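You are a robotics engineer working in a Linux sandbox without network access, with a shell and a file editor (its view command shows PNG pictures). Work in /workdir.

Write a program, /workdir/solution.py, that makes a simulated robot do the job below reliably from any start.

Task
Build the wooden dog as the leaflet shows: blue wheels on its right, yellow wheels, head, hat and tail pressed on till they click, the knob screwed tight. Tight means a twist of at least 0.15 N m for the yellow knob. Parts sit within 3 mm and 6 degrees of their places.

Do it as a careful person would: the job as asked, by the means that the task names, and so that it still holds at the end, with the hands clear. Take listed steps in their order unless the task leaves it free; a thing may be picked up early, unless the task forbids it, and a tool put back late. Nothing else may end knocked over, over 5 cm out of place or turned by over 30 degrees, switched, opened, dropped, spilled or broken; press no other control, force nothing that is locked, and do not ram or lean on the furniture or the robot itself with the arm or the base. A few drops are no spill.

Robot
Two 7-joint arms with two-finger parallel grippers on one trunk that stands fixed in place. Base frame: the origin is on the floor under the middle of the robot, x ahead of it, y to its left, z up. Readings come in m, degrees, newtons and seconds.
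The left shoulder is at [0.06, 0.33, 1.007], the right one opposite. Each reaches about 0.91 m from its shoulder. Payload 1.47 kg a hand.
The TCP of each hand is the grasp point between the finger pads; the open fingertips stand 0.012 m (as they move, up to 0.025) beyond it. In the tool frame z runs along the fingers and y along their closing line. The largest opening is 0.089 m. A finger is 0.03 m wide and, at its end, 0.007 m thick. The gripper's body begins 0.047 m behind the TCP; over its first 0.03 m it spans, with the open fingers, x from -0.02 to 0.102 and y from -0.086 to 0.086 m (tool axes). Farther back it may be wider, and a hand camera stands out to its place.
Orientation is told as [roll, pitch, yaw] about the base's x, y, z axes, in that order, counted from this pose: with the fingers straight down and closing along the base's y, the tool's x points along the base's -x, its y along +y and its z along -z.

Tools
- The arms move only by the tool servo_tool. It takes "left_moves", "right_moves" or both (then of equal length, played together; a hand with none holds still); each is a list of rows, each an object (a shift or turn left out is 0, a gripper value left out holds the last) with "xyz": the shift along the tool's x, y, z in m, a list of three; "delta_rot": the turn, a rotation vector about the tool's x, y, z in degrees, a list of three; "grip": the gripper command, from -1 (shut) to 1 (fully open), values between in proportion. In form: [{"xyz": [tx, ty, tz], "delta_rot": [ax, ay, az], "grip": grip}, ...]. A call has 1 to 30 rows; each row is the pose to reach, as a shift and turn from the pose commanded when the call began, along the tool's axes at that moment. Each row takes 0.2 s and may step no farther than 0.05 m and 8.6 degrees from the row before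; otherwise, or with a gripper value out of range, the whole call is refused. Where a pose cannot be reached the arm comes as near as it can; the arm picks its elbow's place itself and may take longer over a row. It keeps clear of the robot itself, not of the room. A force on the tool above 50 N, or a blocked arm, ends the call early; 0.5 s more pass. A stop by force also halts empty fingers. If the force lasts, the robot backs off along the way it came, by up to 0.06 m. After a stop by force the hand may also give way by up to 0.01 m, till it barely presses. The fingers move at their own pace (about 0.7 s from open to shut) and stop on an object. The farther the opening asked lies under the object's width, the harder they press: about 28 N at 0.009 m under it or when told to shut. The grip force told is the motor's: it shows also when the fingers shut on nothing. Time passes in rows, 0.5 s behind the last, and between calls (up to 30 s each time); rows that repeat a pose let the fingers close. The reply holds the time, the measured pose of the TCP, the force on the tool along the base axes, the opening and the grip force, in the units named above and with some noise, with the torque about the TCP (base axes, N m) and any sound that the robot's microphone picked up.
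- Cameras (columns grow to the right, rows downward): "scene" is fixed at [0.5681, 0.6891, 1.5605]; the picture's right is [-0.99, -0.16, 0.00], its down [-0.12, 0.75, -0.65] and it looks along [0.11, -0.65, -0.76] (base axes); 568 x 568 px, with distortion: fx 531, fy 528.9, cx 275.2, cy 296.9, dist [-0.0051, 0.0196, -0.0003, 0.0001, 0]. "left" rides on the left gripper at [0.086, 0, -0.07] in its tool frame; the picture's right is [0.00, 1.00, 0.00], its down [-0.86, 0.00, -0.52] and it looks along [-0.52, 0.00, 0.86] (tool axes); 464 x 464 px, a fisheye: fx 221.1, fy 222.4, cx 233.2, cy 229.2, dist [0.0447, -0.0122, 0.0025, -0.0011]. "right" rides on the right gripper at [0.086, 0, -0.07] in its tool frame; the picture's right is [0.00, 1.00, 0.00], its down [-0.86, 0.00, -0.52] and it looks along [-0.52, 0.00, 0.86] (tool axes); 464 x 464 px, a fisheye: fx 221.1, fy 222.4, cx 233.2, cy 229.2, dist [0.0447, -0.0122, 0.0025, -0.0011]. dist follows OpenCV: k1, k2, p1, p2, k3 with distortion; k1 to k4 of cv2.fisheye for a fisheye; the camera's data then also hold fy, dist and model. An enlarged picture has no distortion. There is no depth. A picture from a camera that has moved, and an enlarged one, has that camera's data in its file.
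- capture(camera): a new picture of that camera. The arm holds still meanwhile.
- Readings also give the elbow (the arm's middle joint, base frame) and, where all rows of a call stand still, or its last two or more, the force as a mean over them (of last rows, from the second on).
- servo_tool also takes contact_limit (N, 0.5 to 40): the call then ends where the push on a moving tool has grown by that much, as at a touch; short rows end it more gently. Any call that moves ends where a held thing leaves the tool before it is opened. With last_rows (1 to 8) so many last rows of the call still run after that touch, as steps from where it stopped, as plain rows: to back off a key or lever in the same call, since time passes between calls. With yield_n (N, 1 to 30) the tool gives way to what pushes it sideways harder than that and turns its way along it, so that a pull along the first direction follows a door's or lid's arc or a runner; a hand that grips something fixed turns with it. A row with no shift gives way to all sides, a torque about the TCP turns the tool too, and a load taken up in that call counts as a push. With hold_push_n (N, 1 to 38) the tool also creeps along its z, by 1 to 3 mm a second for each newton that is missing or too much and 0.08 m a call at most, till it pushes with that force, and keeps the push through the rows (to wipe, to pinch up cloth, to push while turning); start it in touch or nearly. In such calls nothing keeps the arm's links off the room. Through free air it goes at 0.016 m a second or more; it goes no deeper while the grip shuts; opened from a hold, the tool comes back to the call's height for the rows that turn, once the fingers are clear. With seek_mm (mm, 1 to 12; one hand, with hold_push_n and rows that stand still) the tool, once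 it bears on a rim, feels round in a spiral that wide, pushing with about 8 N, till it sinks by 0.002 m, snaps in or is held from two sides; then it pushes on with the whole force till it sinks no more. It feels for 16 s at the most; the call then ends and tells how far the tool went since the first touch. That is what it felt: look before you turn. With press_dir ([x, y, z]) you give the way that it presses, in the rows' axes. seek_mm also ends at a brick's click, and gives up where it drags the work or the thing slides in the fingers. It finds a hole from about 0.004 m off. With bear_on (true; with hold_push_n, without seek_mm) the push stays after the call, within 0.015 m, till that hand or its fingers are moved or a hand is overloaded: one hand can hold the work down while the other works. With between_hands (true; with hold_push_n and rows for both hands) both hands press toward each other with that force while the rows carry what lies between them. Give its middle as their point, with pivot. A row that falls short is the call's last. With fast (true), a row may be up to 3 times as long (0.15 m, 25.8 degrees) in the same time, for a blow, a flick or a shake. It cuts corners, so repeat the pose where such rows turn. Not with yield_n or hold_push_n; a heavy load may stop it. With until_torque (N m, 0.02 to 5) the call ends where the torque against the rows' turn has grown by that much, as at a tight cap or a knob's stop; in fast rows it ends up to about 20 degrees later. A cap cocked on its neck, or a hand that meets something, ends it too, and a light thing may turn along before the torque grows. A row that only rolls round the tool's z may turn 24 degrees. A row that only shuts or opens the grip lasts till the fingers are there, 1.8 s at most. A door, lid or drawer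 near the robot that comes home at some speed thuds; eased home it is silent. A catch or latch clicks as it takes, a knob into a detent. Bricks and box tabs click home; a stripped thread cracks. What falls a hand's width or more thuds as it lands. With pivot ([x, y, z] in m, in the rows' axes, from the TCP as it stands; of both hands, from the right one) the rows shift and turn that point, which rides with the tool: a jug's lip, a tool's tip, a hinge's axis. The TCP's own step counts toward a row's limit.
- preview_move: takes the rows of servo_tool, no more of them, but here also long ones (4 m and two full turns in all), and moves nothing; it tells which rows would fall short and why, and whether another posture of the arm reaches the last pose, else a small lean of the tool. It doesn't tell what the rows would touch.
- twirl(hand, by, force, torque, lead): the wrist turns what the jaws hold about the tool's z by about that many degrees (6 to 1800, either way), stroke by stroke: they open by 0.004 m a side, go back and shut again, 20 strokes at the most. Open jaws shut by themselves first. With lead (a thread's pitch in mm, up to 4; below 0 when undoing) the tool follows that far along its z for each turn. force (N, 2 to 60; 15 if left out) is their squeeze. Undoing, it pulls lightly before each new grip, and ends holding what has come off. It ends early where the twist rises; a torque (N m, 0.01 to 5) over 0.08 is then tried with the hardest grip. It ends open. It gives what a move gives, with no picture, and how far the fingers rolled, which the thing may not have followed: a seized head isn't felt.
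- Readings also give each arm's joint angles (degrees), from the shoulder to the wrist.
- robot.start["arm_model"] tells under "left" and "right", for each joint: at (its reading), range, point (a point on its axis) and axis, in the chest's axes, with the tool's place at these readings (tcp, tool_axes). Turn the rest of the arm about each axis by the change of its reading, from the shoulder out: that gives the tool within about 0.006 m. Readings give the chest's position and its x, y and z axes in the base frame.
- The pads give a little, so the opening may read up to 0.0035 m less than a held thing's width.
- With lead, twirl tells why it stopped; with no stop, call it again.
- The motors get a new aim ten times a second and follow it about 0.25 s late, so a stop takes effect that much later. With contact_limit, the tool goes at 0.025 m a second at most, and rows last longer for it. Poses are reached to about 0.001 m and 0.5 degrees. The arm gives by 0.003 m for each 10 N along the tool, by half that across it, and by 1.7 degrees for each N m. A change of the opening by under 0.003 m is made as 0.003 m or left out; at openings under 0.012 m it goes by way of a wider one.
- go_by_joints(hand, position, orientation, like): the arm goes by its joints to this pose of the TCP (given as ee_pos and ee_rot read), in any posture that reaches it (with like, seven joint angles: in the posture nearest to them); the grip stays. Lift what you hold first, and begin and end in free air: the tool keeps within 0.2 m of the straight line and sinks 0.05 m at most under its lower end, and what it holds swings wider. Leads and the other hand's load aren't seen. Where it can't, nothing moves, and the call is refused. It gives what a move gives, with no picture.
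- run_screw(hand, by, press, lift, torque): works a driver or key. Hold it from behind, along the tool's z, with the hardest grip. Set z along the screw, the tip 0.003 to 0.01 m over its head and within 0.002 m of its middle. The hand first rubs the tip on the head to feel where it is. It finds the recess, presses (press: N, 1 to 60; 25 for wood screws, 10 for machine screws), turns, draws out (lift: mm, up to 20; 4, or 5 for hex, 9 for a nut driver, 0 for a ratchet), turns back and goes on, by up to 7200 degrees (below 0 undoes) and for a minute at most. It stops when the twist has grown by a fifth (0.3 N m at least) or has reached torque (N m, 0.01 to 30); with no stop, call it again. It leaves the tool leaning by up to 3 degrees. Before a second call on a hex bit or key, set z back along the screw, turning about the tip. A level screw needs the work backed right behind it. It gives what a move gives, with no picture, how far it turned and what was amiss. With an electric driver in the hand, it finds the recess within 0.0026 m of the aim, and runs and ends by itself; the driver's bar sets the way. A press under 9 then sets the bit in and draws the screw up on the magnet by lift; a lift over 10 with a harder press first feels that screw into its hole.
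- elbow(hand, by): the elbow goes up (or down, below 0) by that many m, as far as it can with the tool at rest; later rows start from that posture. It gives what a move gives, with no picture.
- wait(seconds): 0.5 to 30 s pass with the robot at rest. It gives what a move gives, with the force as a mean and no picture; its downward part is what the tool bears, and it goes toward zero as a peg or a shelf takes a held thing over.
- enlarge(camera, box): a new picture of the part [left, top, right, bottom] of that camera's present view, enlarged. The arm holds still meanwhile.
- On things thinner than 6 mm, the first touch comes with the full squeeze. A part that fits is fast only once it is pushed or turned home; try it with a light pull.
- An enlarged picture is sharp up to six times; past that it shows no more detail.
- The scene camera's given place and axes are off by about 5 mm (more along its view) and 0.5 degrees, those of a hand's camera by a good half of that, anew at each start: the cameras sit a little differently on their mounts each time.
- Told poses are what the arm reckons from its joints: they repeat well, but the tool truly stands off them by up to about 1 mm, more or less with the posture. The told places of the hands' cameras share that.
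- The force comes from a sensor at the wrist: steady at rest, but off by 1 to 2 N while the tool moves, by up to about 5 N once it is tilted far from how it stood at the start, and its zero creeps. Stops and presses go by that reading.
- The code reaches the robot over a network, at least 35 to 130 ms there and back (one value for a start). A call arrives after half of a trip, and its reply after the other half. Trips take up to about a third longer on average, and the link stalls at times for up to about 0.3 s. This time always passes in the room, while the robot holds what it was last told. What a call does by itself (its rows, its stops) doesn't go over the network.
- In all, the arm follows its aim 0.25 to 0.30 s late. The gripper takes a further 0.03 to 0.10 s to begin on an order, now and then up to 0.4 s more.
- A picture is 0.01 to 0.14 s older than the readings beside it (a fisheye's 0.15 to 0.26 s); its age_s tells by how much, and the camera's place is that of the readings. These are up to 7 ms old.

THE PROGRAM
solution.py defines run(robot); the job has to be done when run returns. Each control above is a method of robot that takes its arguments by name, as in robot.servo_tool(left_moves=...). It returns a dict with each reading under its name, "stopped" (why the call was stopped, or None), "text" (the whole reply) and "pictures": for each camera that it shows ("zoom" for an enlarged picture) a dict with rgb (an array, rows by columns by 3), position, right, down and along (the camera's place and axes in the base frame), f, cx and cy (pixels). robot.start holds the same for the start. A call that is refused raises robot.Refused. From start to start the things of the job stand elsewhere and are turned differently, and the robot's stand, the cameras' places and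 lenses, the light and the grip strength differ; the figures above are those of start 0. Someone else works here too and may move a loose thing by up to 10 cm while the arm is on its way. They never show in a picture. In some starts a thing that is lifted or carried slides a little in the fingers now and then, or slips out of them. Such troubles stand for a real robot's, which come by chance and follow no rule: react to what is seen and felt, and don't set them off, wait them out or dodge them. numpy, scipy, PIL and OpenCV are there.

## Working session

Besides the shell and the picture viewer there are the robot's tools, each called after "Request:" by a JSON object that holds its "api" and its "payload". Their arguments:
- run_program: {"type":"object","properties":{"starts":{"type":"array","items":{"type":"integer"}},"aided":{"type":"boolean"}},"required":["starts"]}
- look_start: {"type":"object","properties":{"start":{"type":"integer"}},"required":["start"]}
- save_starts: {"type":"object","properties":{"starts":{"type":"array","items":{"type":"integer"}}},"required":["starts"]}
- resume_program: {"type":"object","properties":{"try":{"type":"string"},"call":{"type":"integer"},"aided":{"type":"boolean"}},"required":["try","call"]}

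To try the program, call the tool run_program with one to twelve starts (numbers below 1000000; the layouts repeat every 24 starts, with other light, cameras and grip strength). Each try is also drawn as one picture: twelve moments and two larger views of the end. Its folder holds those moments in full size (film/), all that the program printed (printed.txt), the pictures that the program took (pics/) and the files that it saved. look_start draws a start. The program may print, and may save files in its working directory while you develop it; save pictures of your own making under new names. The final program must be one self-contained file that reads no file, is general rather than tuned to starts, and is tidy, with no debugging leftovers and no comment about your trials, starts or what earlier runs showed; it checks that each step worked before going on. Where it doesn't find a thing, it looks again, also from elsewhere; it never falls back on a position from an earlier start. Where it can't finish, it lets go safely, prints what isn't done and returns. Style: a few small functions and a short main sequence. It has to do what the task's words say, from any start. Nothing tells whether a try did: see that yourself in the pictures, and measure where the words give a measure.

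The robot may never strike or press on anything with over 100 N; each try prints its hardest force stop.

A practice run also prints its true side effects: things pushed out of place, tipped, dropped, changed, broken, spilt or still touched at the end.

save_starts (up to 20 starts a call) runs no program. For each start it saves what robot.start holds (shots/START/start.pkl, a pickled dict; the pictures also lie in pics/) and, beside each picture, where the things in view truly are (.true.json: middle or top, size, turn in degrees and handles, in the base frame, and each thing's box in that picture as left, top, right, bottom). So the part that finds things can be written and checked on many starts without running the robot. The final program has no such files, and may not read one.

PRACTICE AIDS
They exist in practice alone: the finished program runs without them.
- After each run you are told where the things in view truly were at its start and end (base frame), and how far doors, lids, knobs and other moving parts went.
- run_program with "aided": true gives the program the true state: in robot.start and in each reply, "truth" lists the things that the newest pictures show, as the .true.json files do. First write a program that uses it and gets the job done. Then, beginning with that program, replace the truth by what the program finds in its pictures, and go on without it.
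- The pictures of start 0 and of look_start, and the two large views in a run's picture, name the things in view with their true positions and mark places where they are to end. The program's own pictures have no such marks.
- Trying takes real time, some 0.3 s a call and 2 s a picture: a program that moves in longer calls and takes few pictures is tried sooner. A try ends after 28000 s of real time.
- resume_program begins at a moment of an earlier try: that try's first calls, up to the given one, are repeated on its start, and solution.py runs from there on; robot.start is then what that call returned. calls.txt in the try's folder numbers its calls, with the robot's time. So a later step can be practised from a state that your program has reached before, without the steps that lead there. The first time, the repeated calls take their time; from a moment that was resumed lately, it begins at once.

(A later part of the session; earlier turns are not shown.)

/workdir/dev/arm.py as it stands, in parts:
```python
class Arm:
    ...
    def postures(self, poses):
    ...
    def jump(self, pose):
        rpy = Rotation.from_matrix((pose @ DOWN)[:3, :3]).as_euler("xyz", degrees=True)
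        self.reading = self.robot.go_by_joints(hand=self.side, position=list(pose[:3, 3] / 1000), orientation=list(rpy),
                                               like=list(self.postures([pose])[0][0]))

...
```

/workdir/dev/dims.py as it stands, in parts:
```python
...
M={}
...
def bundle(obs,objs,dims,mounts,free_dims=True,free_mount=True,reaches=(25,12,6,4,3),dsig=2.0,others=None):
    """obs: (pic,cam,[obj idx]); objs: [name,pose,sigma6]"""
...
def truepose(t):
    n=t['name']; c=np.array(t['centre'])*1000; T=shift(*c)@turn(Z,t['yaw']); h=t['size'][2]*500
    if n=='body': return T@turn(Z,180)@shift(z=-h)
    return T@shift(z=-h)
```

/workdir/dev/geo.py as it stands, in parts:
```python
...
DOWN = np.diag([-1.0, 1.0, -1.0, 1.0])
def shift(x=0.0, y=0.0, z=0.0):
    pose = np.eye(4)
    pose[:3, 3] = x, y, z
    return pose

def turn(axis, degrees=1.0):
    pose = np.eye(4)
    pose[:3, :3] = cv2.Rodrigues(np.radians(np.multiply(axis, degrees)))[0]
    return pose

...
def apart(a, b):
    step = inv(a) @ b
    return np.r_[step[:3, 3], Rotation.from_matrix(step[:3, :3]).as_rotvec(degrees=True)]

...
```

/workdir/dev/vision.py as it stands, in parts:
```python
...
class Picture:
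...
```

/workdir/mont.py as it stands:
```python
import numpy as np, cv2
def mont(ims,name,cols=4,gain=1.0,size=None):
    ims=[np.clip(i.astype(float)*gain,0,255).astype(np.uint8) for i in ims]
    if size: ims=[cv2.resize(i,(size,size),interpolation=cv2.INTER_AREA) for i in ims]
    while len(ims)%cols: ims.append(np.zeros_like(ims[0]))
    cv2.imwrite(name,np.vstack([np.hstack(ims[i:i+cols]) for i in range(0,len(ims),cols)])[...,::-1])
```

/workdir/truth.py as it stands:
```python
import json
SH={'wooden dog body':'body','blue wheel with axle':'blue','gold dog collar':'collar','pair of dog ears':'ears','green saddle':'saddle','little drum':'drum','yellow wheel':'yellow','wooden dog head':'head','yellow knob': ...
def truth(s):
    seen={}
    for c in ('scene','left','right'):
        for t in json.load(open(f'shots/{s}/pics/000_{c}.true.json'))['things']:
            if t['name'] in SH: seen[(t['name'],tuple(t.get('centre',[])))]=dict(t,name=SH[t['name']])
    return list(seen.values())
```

View /workdir/pics/a.png

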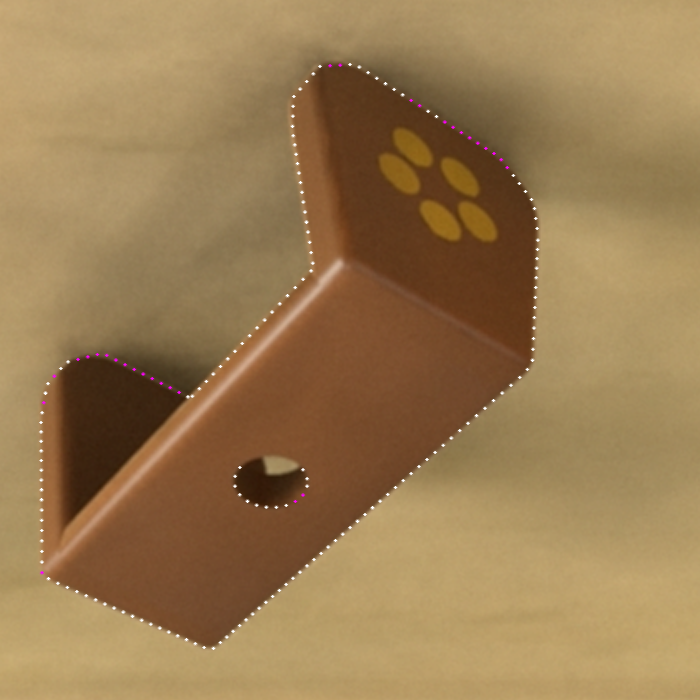

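```bash
cd /workdir; cat > dev/t3.py <<'EOF'
import pickle
def run(robot):
    arms=Arm(robot,'left'),Arm(robot,'right'); out=[]
    def snap(a,box,tag):
        a.reading=robot.wait(seconds=.5)
        z=robot.enlarge(camera=a.side,box=box)['pictures']['zoom']; out.append(dict(tag=tag,cam=a.side,pic=z,tool=a.pose,opening=a['opening'])); pickle.dump(out,open('v.pkl','wb'))
    B=[np.array(t['centre'])*1000 for t in robot.start.get('truth',[]) if 'body' in t['name']]
    for a,s in zip(arms,(1,-1)):
        a.jump(shift(540,450*s,1040)@turn(Z,180)@turn(Y,14)@DOWN); snap(a,[100,20,366,286],'survey')
    for a,s in zip(arms,(1,-1)):
        a.jump(shift(540,140*s,1040)@turn(Z,180)@turn(Y,14)@DOWN); snap(a,[100,20,366,286],'survey')
        a.jump(shift(620,200*s,900)@turn(Z,180+60*s)@turn(Y,20)@DOWN); snap(a,[110,150,356,396],'fingers')
        if B:
            for yaw,tilt,d in ((180,0,120),(100,0,120),(260,0,120),(180,30,130),(130,35,120),(230,35,120),(20,-25,120),(340,-25,120)):
                T=shift(*B[0])@turn(Z,180+(yaw-180)*s)@turn(Y,tilt)@DOWN@shift(-40,0,-d)
                if np.isfinite(a.postures([T])[1][0]):
                    try: a.jump(T); snap(a,[100,20,366,286],'cal')
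                    except robot.Refused: pass
        a.jump(shift(450,450*s,1000)@turn(Z,180+30*s)@DOWN)
EOF
cat dev/geo.py dev/vision.py dev/arm.py dev/t3.py > solution.py
```

```text
(no output)
```

Request:
{"api": "run_program", "payload": {"starts": [1,6,13], "aided": true}}

```text
start 1: the program ran to its end; ended at 95 s after 62 calls; force stops 0; side effects: none; picture: runs/009_start1/film.png
truly, at the start (base frame, m): wooden dog body middle [0.65, -0.069, 0.751], turned -54.0 degrees; blue wheel with axle middle [0.617, 0.096, 0.747], turned -96.0 degrees; blue wheel with axle middle [0.705, 0.19, 0.747], turned -90.0 degrees; gold dog collar middle [0.487, 0.125, 0.71], turned 107.0 degrees; pair of dog ears middle [0.523, -0.061, 0.723], turned -77.0 degrees; green saddle middle [0.585, -0.458, 0.72], turned 110.0 degrees; little drum middle [0.562, -0.586, 0.718], turned -137.0 degrees; yellow wheel middle [0.549, 0.122, 0.717], turned -177.0 degrees; yellow wheel middle [0.549, 0.215, 0.717], turned 91.0 degrees; wooden dog head middle [0.552, -0.333, 0.733], turned -111.0 degrees; yellow knob middle [0.658, -0.49, 0.721], turned -121.0 degrees; wooden dog tail middle [0.708, 0.324, 0.719], turned -178.0 degrees; little blue hat middle [0.717, -0.426, 0.723], turned -117.0 degrees; tray of wheels middle [0.645, 0.19, 0.712], turned -90.0 degrees; left birch drawer middle [0.631, -0.056, 0.591], slid to 0.0 (shut 0.0, open 0.304)
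truly, at the end (base frame, m): wooden dog body middle [0.65, -0.069, 0.751], turned -54.0 degrees; blue wheel with axle middle [0.617, 0.096, 0.747], turned -96.0 degrees; blue wheel with axle middle [0.705, 0.19, 0.747], turned -90.0 degrees; gold dog collar middle [0.487, 0.125, 0.71], turned 107.0 degrees; pair of dog ears middle [0.523, -0.061, 0.723], turned -77.0 degrees; green saddle middle [0.585, -0.458, 0.72], turned 110.0 degrees; little drum middle [0.562, -0.586, 0.718], turned -137.0 degrees; yellow wheel middle [0.549, 0.122, 0.717], turned -177.0 degrees; yellow wheel middle [0.549, 0.215, 0.717], turned 91.0 degrees; wooden dog head middle [0.552, -0.333, 0.733], turned -111.0 degrees; yellow knob middle [0.658, -0.49, 0.721], turned -121.0 degrees; wooden dog tail middle [0.708, 0.324, 0.719], turned -178.0 degrees; little blue hat middle [0.717, -0.426, 0.723], turned -117.0 degrees; tray of dog parts middle [0.632, -0.373, 0.712], turned -91.0 degrees; tray of wheels middle [0.645, 0.19, 0.712], turned -90.0 degrees; middle birch drawer middle [0.631, -0.478, 0.591], slid to 0.0 (shut 0.0, open 0.304)
truly, parts that move: left birch drawer slides from 0 (shut) to 304 (open) mm: 0 at the start, 0 to 0 on the way, 0 at the end; middle birch drawer slides from 0 (shut) to 304 (open) mm: 0 at the start, 0 to 0 on the way, 0 at the end

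start 6: the program ran to its end; ended at 95 s after 62 calls; force stops 0; side effects: none; picture: runs/009_start6/film.png
truly, at the start (base frame, m): wooden dog body middle [0.634, 0.095, 0.751], turned -160.0 degrees; blue wheel with axle middle [0.73, 0.237, 0.747], turned 13.0 degrees; blue wheel with axle middle [0.699, 0.345, 0.747], turned -89.0 degrees; gold dog collar middle [0.616, 0.613, 0.71], turned -55.0 degrees; pair of dog ears middle [0.517, -0.123, 0.725], turned 67.0 degrees; green saddle middle [0.49, -0.224, 0.718], turned -89.0 degrees; little drum middle [0.685, -0.407, 0.718], turned -84.0 degrees; yellow wheel middle [0.537, 0.268, 0.717], turned 176.0 degrees; yellow wheel middle [0.544, 0.328, 0.717], turned 47.0 degrees; wooden dog head middle [0.617, -0.088, 0.733], turned 78.0 degrees; yellow knob middle [0.722, -0.251, 0.721], turned -47.0 degrees; wooden dog tail middle [0.697, 0.43, 0.734], turned -89.0 degrees; little blue hat middle [0.7, -0.19, 0.723], turned -90.0 degrees; tray of dog parts middle [0.64, -0.19, 0.712], turned -90.0 degrees; tray of wheels middle [0.639, 0.344, 0.712], turned -89.0 degrees
truly, at the end (base frame, m): wooden dog body middle [0.634, 0.095, 0.751], turned -160.0 degrees; blue wheel with axle middle [0.73, 0.237, 0.747], turned 13.0 degrees; blue wheel with axle middle [0.699, 0.345, 0.747], turned -89.0 degrees; gold dog collar middle [0.616, 0.613, 0.71], turned -55.0 degrees; pair of dog ears middle [0.517, -0.123, 0.725], turned 67.0 degrees; green saddle middle [0.49, -0.224, 0.718], turned -89.0 degrees; little drum middle [0.685, -0.407, 0.718], turned -84.0 degrees; yellow wheel middle [0.537, 0.268, 0.717], turned 176.0 degrees; yellow wheel middle [0.544, 0.328, 0.717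], turned 47.0 degrees; wooden dog head middle [0.617, -0.088, 0.733], turned 78.0 degrees; yellow knob middle [0.722, -0.251, 0.721], turned -47.0 degrees; wooden dog tail middle [0.697, 0.43, 0.734], turned -89.0 degrees; little blue hat middle [0.7, -0.19, 0.723], turned -90.0 degrees; tray of wheels middle [0.639, 0.344, 0.712], turned -89.0 degrees; glockenspiel mallet middle [0.762, -0.47, 0.713], turned -90.0 degrees; tray of dog parts middle [0.64, -0.19, 0.712], turned -90.0 degrees
truly, parts that move: left birch drawer slides from 0 (shut) to 304 (open) mm: 0 at the start, 0 to 0 on the way, 0 at the end

start 13: the program ran to its end; ended at 91 s after 62 calls; force stops 0; side effects: none; picture: runs/009_start13/film.png
truly, at the start (base frame, m): wooden dog body middle [0.635, 0.093, 0.751], turned 137.0 degrees; blue wheel with axle middle [0.694, 0.286, 0.747], turned 124.0 degrees; blue wheel with axle middle [0.467, 0.141, 0.742], turned 123.0 degrees; gold dog collar middle [0.602, 0.487, 0.715], turned 123.0 degrees; pair of dog ears middle [0.557, -0.399, 0.723], turned 25.0 degrees; green saddle middle [0.625, -0.101, 0.72], turned 61.0 degrees; little drum middle [0.512, 0.027, 0.718], turned -83.0 degrees; yellow wheel middle [0.505, 0.32, 0.717], turned -59.0 degrees; yellow wheel middle [0.517, 0.411, 0.717], turned 157.0 degrees; wooden dog head middle [0.51, -0.091, 0.733], turned -9.0 degrees; yellow knob middle [0.673, -0.234, 0.721], turned -98.0 degrees; wooden dog tail middle [0.655, 0.475, 0.734], turned -90.0 degrees; little blue hat middle [0.644, -0.183, 0.723], turned 38.0 degrees; tray of dog parts middle [0.59, -0.19, 0.712], turned -90.0 degrees; tray of wheels middle [0.595, 0.39, 0.712], turned -90.0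 degrees; left birch drawer middle [0.581, 0.144, 0.591], slid to 0.0 (shut 0.0, open 0.304)
truly, at the end (base frame, m): wooden dog body middle [0.635, 0.093, 0.751], turned 137.0 degrees; blue wheel with axle middle [0.694, 0.286, 0.747], turned 124.0 degrees; blue wheel with axle middle [0.467, 0.141, 0.742], turned 123.0 degrees; gold dog collar middle [0.602, 0.487, 0.715], turned 123.0 degrees; pair of dog ears middle [0.557, -0.399, 0.723], turned 25.0 degrees; green saddle middle [0.625, -0.101, 0.72], turned 61.0 degrees; little drum middle [0.512, 0.027, 0.718], turned -83.0 degrees; yellow wheel middle [0.505, 0.32, 0.717], turned -59.0 degrees; yellow wheel middle [0.517, 0.411, 0.717], turned 157.0 degrees; wooden dog head middle [0.51, -0.091, 0.733], turned -9.0 degrees; yellow knob middle [0.673, -0.234, 0.721], turned -98.0 degrees; wooden dog tail middle [0.655, 0.475, 0.734], turned -90.0 degrees; little blue hat middle [0.644, -0.183, 0.723], turned 38.0 degrees; tray of wheels middle [0.595, 0.39, 0.712], turned -90.0 degrees; glockenspiel mallet middle [0.712, -0.47, 0.713], turned -90.0 degrees; tray of dog parts middle [0.59, -0.19, 0.712], turned -90.0 degrees
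truly, parts that move: left birch drawer slides from 0 (shut) to 304 (open) mm: 0 at the start, 0 to 0 on the way, 0 at the end
```

```bash
cd /workdir; ls -l --time-style=full-iso runs/*/v.pkl
```

```text
-rw-r--r-- 1 agent agent  5172908 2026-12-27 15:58:28.652377961 +0000 runs/008_start0/v.pkl
-rw-r--r-- 1 agent agent 12929439 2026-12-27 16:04:39.374868103 +0000 runs/009_start1/v.pkl
-rw-r--r-- 1 agent agent 12929439 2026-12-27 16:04:30.058868521 +0000 runs/009_start13/v.pkl
-rw-r--r-- 1 agent agent 12929439 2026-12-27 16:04:32.182868426 +0000 runs/009_start6/v.pkl
```

```bash
cd /workdir; cat > dev/d5.py <<'EOF'
exec(open('/workdir/dev/dims.py').read())
from truth import *
res={}
for s in (1,6,13):
    V=pickle.load(open(f'runs/009_start{s}/v.pkl','rb'))
    dims={n:dict(d) for n,(g,d) in M.items()}; dims['body'].update(r=5,px=-8,tx=-74,tr=4,sq=5,th=11,sh=21.5)
    t=[t for t in truth(s) if t['name']=='body'][0]
    for cam in ('left','right'):
        objs=[['body',truepose(t),np.array([3,3,3,.3,.3,3])]]
        obs=[(Picture(v['pic']),cam,[0]) for v in V if v['tag']=='cal' and v['cam']==cam]; m={cam:np.zeros(6)}
        bundle(obs,objs,dims,m,free_dims=False,reaches=(16,8,4,3,3)); print(s,len(obs),apart(truepose(t),objs[0][1]))
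        res[s,cam]=m[cam]
pickle.dump(res,open('dev/d5.pkl','wb'))
V=pickle.load(open(f'runs/009_start1/v.pkl','rb'))
mont([v['pic']['rgb'] for v in V if v['tag']!='cal'],'pics/a.png',cols=3,gain=1.5)
EOF
OMP_NUM_THREADS=1 python3 dev/d5.py | grep -v '^body\|^view'
```

```text
left [-1.65  0.    0.32  0.25  0.14 -0.03] [0.4  0.43 0.29 0.11 0.15 0.21]
1 6 [ 0.24  1.24 -1.16  0.01  0.08  0.21]
right [ 0.84  0.77  5.35 -0.13  0.31 -0.13] [0.31 0.35 0.23 0.1  0.12 0.19]
1 8 [-0.22  0.6   2.31  0.25  0.08  0.29]
left [ 1.06  2.7   4.65 -0.06  0.21 -0.07] [0.3  0.36 0.22 0.1  0.12 0.19]
6 8 [-0.87  0.33 -1.11 -0.05  0.02  0.02]
right [ 0.12 -0.35 -3.78 -0.15  0.28 -0.14] [0.38 0.45 0.28 0.12 0.14 0.21]
6 6 [-0.52  0.26  1.56  0.1   0.03  0.05]
left [-2.46 -0.46  4.82 -0.11  0.12 -0.16] [0.32 0.36 0.22 0.1  0.12 0.18]
13 8 [-0.09  2.02 -0.56 -0.06 -0.03  0.17]
right [ 2.41  3.75 -3.63 -0.02  0.15  0.23] [0.42 0.47 0.3  0.12 0.15 0.2 ]
13 6 [ 0.63  0.42  2.23 -0.1  -0.11  0.34]
```

View /workdir/pics/a.png

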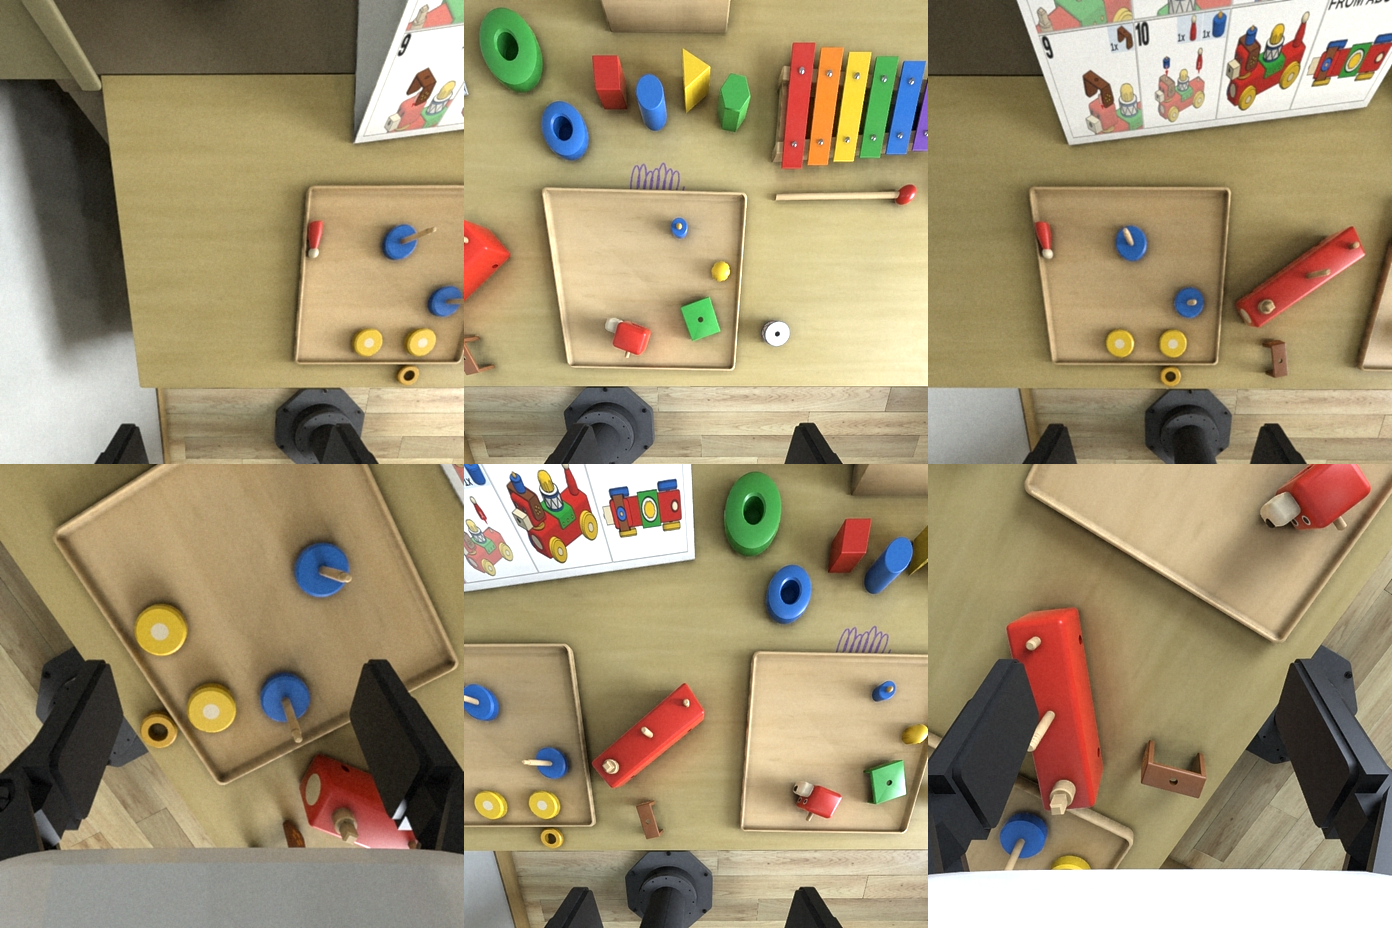

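```bash
cd /workdir && ls -la . dev runs && cat dev/geo.py dev/vision.py dev/arm.py
```

```text
.:
total 52
drwxr-xr-x  7 agent agent  4096 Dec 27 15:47 .
drwxr-xr-x 22 root  root   4096 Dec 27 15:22 ..
drwxr-xr-x  2 agent agent  4096 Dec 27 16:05 dev
-rw-r--r--  1 agent agent   394 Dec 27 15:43 mont.py
drwxr-xr-x  2 agent agent  4096 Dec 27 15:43 pics
drwxr-xr-x 11 agent agent  4096 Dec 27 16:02 runs
drwxr-xr-x 26 agent agent  4096 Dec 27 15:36 shots
-rw-r--r--  1 agent agent 13095 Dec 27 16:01 solution.py
drwxr-xr-x  3 agent agent  4096 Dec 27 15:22 start0
-rw-r--r--  1 agent agent   569 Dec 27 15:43 truth.py

dev:
total 88
drwxr-xr-x 2 agent agent 4096 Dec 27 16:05 .
drwxr-xr-x 7 agent agent 4096 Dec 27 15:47 ..
-rw-r--r-- 1 agent agent 4116 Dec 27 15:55 arm.py
-rw-r--r-- 1 agent agent  779 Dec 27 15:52 col.py
-rw-r--r-- 1 agent agent  650 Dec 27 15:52 col2.py
-rw-r--r-- 1 agent agent 2557 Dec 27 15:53 d1.pkl
-rw-r--r-- 1 agent agent  929 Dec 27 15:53 d1.py
-rw-r--r-- 1 agent agent 1335 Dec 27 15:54 d2.py
-rw-r--r-- 1 agent agent 1499 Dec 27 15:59 d3.py
-rw-r--r-- 1 agent agent 1673 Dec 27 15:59 d4.py
-rw-r--r-- 1 agent agent  637 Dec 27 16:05 d5.pkl
-rw-r--r-- 1 agent agent  831 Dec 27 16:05 d5.py
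-rw-r--r-- 1 agent agent 5784 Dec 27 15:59 dims.py
-rw-r--r-- 1 agent agent 2089 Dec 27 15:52 geo.py
-rw-r--r-- 1 agent agent 3426 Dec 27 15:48 kin.py
-rw-r--r-- 1 agent agent 1876 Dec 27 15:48 t1.py
-rw-r--r-- 1 agent agent 2253 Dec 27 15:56 t2.py
-rw-r--r-- 1 agent agent 1268 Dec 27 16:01 t3.py
-rw-r--r-- 1 agent agent 5622 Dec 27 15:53 vision.py

runs:
total 44
drwxr-xr-x 11 agent agent 4096 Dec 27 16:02 .
drwxr-xr-x  7 agent agent 4096 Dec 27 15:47 ..
drwxr-xr-x  4 agent agent 4096 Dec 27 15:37 003_start0
drwxr-xr-x  4 agent agent 4096 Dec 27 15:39 004_start0
drwxr-xr-x  4 agent agent 4096 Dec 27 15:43 005_start0
drwxr-xr-x  4 agent agent 4096 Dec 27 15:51 006_start0
drwxr-xr-x  4 agent agent 4096 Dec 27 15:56 007_start0
drwxr-xr-x  4 agent agent 4096 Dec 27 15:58 008_start0
drwxr-xr-x  4 agent agent 4096 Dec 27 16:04 009_start1
drwxr-xr-x  4 agent agent 4096 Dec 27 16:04 009_start13
drwxr-xr-x  4 agent agent 4096 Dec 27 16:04 009_start6
import cv2
import numpy as np
from scipy.optimize import least_squares
from scipy.spatial import ConvexHull
from scipy.spatial.transform import Rotation

X, Y, Z = np.eye(3)
inv, norm = np.linalg.inv, np.linalg.norm
DOWN = np.diag([-1.0, 1.0, -1.0, 1.0])

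def shift(x=0.0, y=0.0, z=0.0):
    pose = np.eye(4)
    pose[:3, 3] = x, y, z
    return pose

def turn(axis, degrees=1.0):
    pose = np.eye(4)
    pose[:3, :3] = cv2.Rodrigues(np.radians(np.multiply(axis, degrees)))[0]
    return pose

def nudge(six):
    return shift(*six[:3]) @ turn(six[3:])

def apart(a, b):
    step = inv(a) @ b
    return np.r_[step[:3, 3], Rotation.from_matrix(step[:3, :3]).as_rotvec(degrees=True)]

def carry(pose, points):
    return points @ pose[:3, :3].T + pose[:3, 3]

class Solid:
    def __init__(self, paint, points, at=np.eye(4)):
        self.paint, self.points = paint, carry(at, np.array(points, float))
        self.planes = np.unique(ConvexHull(self.points).equations.round(5), axis=0)

    def depth(self, eye, rays):
        slope = rays @ self.planes[:, :3].T + 1e-12
        reach = -(self.planes[:, :3] @ eye + self.planes[:, 3]) / slope
        near, far = np.where(slope < 0, reach, 0).max(1), np.where(slope > 0, reach, np.inf).min(1)
        return np.where(near < far, near, np.inf)

def lathe(paint, profile, at=np.eye(4)):
    around = np.radians(np.arange(0, 360, 7.5))
    return Solid(paint, [(r * np.cos(a), r * np.sin(a), z) for r, z in profile for a in around], at)

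def ball(paint, radius, z):
    return lathe(paint, [(radius * np.sin(a), z + radius * np.cos(a)) for a in np.radians(np.arange(10, 180, 20))])

def block(paint, low, high, rounding=0.0):
    corners = np.array([(x, y, z) for x in (-1, 1) for y in (-1, 1) for z in (-1, 1)])
    bulge = np.array([(x, y, z) for x in (0, 1, 2) for y in (0, 1, 2) for z in (0, 1, 2) if 2 in (x, y, z)])
    bulge = rounding * (bulge / norm(bulge, axis=1)[:, None] - 1)
    middle, half = np.add(high, low) / 2, np.subtract(high, low) / 2
    return Solid(paint, (middle + corners[:, None] * (half + bulge)).reshape(-1, 3))
PAINTS = dict(red=(0.92, 0.08, 0.0), blue=(-0.8, 0.8, 0.1), yellow=(0.05, -0.82, 0.02), green=(-0.95, -0.36, 0.0),
              brown=(0.28, -0.11, -0.11), white=(-0.12, 0.27, 0.15), black=(-0.1, 0.25, -0.48))


class Picture:
    def __init__(self, data, mount=np.eye(4)):
        self.rgb = data["rgb"].astype(np.float32)
        self.told = shift(*1000 * data["position"])
        self.told[:3, :3] = Rotation.from_matrix(np.array([data["right"], data["down"], data["along"]]).T).as_matrix()
        self.pose = self.told @ mount
        self.focal, self.centre = data["f"], np.array([data["cx"], data["cy"]])
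        logs = np.log(cv2.GaussianBlur(self.rgb, (0, 0), 0.8) + 4)
        tint = np.dstack([logs[..., 0] - logs[..., 1], logs[..., 2] - logs[..., 1], 0.3 * logs.max(2)])
        wood = np.hypot(tint[..., 0] - 0.14, tint[..., 1] + 0.42) < 0.22
        self.tint = tint - np.median(tint[wood] if wood.any() else tint[0], axis=0)
        self.maps = {}

    def paint(self, name):
        if name not in self.maps:
            self.maps[name] = np.zeros(self.rgb.shape[:2], np.float32)
            if name in PAINTS:
                full = np.float32(PAINTS[name])
                share = np.clip(self.tint @ full / (full @ full), 0.85, 1.6)
                self.maps[name] = np.clip(1.1 - norm(self.tint - share[..., None] * full, axis=2) / norm(full) / 0.7, 0, 1)
        return self.maps[name]

    def pixels(self, points, camera=None):
        seen = carry(inv(self.pose if camera is None else camera), points)
        return self.centre + self.focal * seen[:, :2] / np.maximum(seen[:, 2:], 1)

    def rays(self, pixels):
        return np.c_[(pixels - self.centre) / self.focal, np.ones(len(pixels))] @ self.pose[:3, :3].T

    def foremost(self, pixels, placed):
        rays = self.rays(pixels)
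        depths = np.full((len(placed) + 1, len(pixels)), np.inf)
        depths[-1] = 1e6
        for depth, (solid, pose) in zip(depths, placed):
            outline = self.pixels(carry(pose, solid.points))
            near = ((pixels >= outline.min(0)) & (pixels <= outline.max(0))).all(1)
            depth[near] = solid.depth(carry(inv(pose), self.pose[:3, 3]), rays[near] @ pose[:3, :3])
        return depths.argmin(0)

    def outline(self, solid, pose, spacing=5):
        flat = self.pixels(carry(pose, solid.points))
        first = cv2.convexHull(flat.astype(np.float32), returnPoints=False)[:, 0]
        second = np.roll(first, -1)
        sides = flat[second] - flat[first]
        lengths = norm(sides, axis=1) + 1e-9
        along = np.arange(spacing / 2, min(lengths.sum(), 3000), spacing)
        k = np.searchsorted(lengths.cumsum(), along)
        share = ((along - lengths.cumsum()[k]) / lengths[k] + 1)[:, None]
        self.last = (first[k], second[k], share)
        points = solid.points[first[k]] * (1 - share) + solid.points[second[k]] * share
        return points, sides[k][:, ::-1] * (1, -1) / lengths[k, None]

    def edges(self, solids, pose, others, reach):
        placed = [(solid, pose) for solid in solids] + others
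        paints = np.array([solid.paint for solid, _ in placed] + ["wood"])
        outlines = []; meta = []
        for i, solid in enumerate(solids):
            outlines.append(self.outline(solid, pose)); meta.append(np.c_[np.full(len(self.last[0]), i), self.last[0], self.last[1], self.last[2]])
        points, normals = (np.concatenate(column) for column in zip(*outlines))
        meta = np.concatenate(meta)
        owner = np.repeat(np.arange(len(solids)), [len(o[0]) for o in outlines])
        pixels = self.pixels(carry(pose, points))
        front = self.foremost(np.concatenate([pixels + d * normals for d in (-3, -0.3, 0.3, 3)]), placed).reshape(4, -1)
        inner, outer = paints[front[1]], paints[front[2]]
        keep = (front[1] == owner) & (inner != outer) & (paints[front[0]] == inner) & (paints[front[3]] == outer)
        keep &= (np.isin(inner, list(PAINTS)) | np.isin(outer, list(PAINTS))) & (outer != "hand") & (inner != "hand")
        keep &= ((pixels > 5) & (pixels < self.rgb.shape[0] - 6)).all(1)
        points, pixels, normals, inner, outer = (a[keep] for a in (points, pixels, normals, inner, outer))
        self.meta = meta[keep]
        if not keep.any():
            return points, pixels, normals, np.zeros(0)
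        steps = np.arange(-reach - 4, reach + 5)
        sample = lambda image, at: cv2.remap(image, at.astype(np.float32), None, cv2.INTER_LINEAR, borderMode=cv2.BORDER_REPLICATE)
        lines = pixels[:, None] + steps[:, None] * normals[:, None]
        inside = sum(sample(self.paint(name), lines) * ((inner == name) * 1.0 - (outer == name))[:, None]
                     for name in set(inner) | set(outer))
        drop = cv2.filter2D(inside, -1, np.array([[1, 1, 1, 1, 0, -1, -1, -1, -1]]) / 4)[:, 4:-4]
        best = (drop * (1 - 0.3 * (steps[4:-4] / reach) ** 2)).argmax(1)
        found = pixels + (best - reach)[:, None] * normals
        fine = np.linspace(-3, 3, 13)
        for _ in range(2):
            colours = sample(self.rgb, found[:, None] + fine[:, None] * normals[:, None])
            change = (np.diff(colours, axis=1) ** 2).sum(2) + 1e-6
            found = found + (change @ (fine[1:] - 0.25) / change.sum(1))[:, None] * normals
        return points, found, normals, np.clip(2 * drop.max(1) - 0.3, 0, 1)


def misfit(picture, edges, pose, scale, camera=None):
    points, found, normals, weight = edges
    error = ((picture.pixels(carry(pose, points), camera) - found) * normals).sum(1) / scale
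    return np.sqrt(weight) * np.sign(error) * np.sqrt(np.log1p(error ** 2))
class Arm:
    def __init__(self, robot, side):
        self.robot, self.side, self.reading = robot, side, robot.start
        model, chest = robot.start["arm_model"][side], np.array(robot.start["chest position"])
        self.at, self.range = np.radians(model["at"]), np.radians(model["range"])
        self.points, self.axes = 1000 * (model["point"] + chest), np.array(model["axis"])
        self.tool = shift(*1000 * (model["tcp"] + chest))
        self.tool[:3, :3] = Rotation.from_matrix(np.transpose(model["tool_axes"])).as_matrix()
        self.mount = np.eye(4)

    def __getitem__(self, name):
        return np.array(self.reading[f"{self.side}_{name}"])

    @property
    def pose(self):
        pose = shift(*1000 * self["ee_pos"])
        pose[:3, :3] = Rotation.from_euler("xyz", self["ee_rot"], degrees=True).as_matrix()
        return pose @ DOWN

    def forward(self, q):
        R, t = np.tile(np.eye(3), (len(q), 1, 1)), np.zeros((len(q), 3))
        points, axes = [], []
        for j in range(7):
            points.append(R @ self.points[j] + t)
            axes.append(R @ self.axes[j])
            R = R @ Rotation.from_rotvec(np.outer(q[:, j] - self.at[j], self.axes[j])).as_matrix()
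            t = points[-1] - R @ self.points[j]
        return R @ self.tool[:3, :3], R @ self.tool[:3, 3] + t, np.stack(points, 1), np.stack(axes, 1)

    def postures(self, poses):
        seeds = np.radians([[0, 20, 0, 90, 0, 60, 0], [-40, 40, 50, 90, -45, 60, 0], [40, 40, -50, 90, 45, 60, 0],
                            [0, 30, 0, 100, 0, -45, 0]])
        goal, q = np.repeat(poses, len(seeds), 0), np.tile(seeds, (len(poses), 1))
        wrist = goal[:, :3, 3] - 247 * goal[:, :3, 2] - self.points[0]
        q[:, 0] += np.arctan2(wrist[:, 1], wrist[:, 0])
        q[:, [0, 2, 4]] *= np.sign(self.axes[0][2])
        for step in range(25):
            R, t, points, axes = self.forward(q)
            twist = Rotation.from_matrix(goal[:, :3, :3] @ R.transpose(0, 2, 1))
            if step == 0:
                q[:, 6] += 2 * np.arctan2((twist.as_quat()[:, :3] * axes[:, 6]).sum(1), twist.as_quat()[:, 3])
                continue
            miss = np.hstack([goal[:, :3, 3] - t, 200 * twist.as_rotvec()])
            J = np.concatenate([np.cross(axes, t[:, None] - points), 200 * axes], 2)
            JJ = J.transpose(0, 2, 1) @ J
            change = (J @ np.linalg.solve(JJ + 200 * np.eye(6), miss[..., None]))[..., 0]
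            q = q + change / np.maximum(1, 2 * np.abs(change).max(1, keepdims=True))
        q = (q + np.pi) % (2 * np.pi) - np.pi
        room = np.degrees(np.minimum(q - self.range[:, 0], self.range[:, 1] - q).min(1))
        cost = 3 / np.maximum(room, 1) + 20 / np.sqrt(np.abs(np.linalg.eigvalsh(JJ)[:, 0]) + 1) + (1300 - points[:, 3, 2]) / 500
        cost[(norm(miss, axis=1) > 0.5) | (room < 4)] = np.inf
        best = np.arange(len(poses)) * len(seeds) + cost.reshape(len(poses), -1).argmin(1)
        return np.degrees(q[best]), cost[best]

    def jump(self, pose):
        rpy = Rotation.from_matrix((pose @ DOWN)[:3, :3]).as_euler("xyz", degrees=True)
        self.reading = self.robot.go_by_joints(hand=self.side, position=list(pose[:3, 3] / 1000), orientation=list(rpy),
                                               like=list(self.postures([pose])[0][0]))

    def move(self, pose, speed=30, rest=0, **options):
        step = apart(self.pose, pose)
        count = min(int(max(norm(step[:3]) / speed, norm(step[3:]) / 7)) + 1, 30 - rest)
        shares = [min(i + 1, count) / count for i in range(count + rest)]
        return self.rows([dict(xyz=list(s * step[:3] / 1000), delta_rot=list(s * step[3:])) for s in shares], **options)

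    def rows(self, rows, **options):
        self.reading = self.robot.servo_tool(**{self.side + "_moves": rows}, **options)
        return self.reading["stopped"]

    def grip(self, opening):
        self.rows([dict(grip=float(np.clip(opening / 44.45 - 1, -1, 1)))] * 2)

    def look(self, box):
        return Picture(self.robot.enlarge(camera=self.side, box=[int(b) for b in box])["pictures"]["zoom"], self.mount)
```

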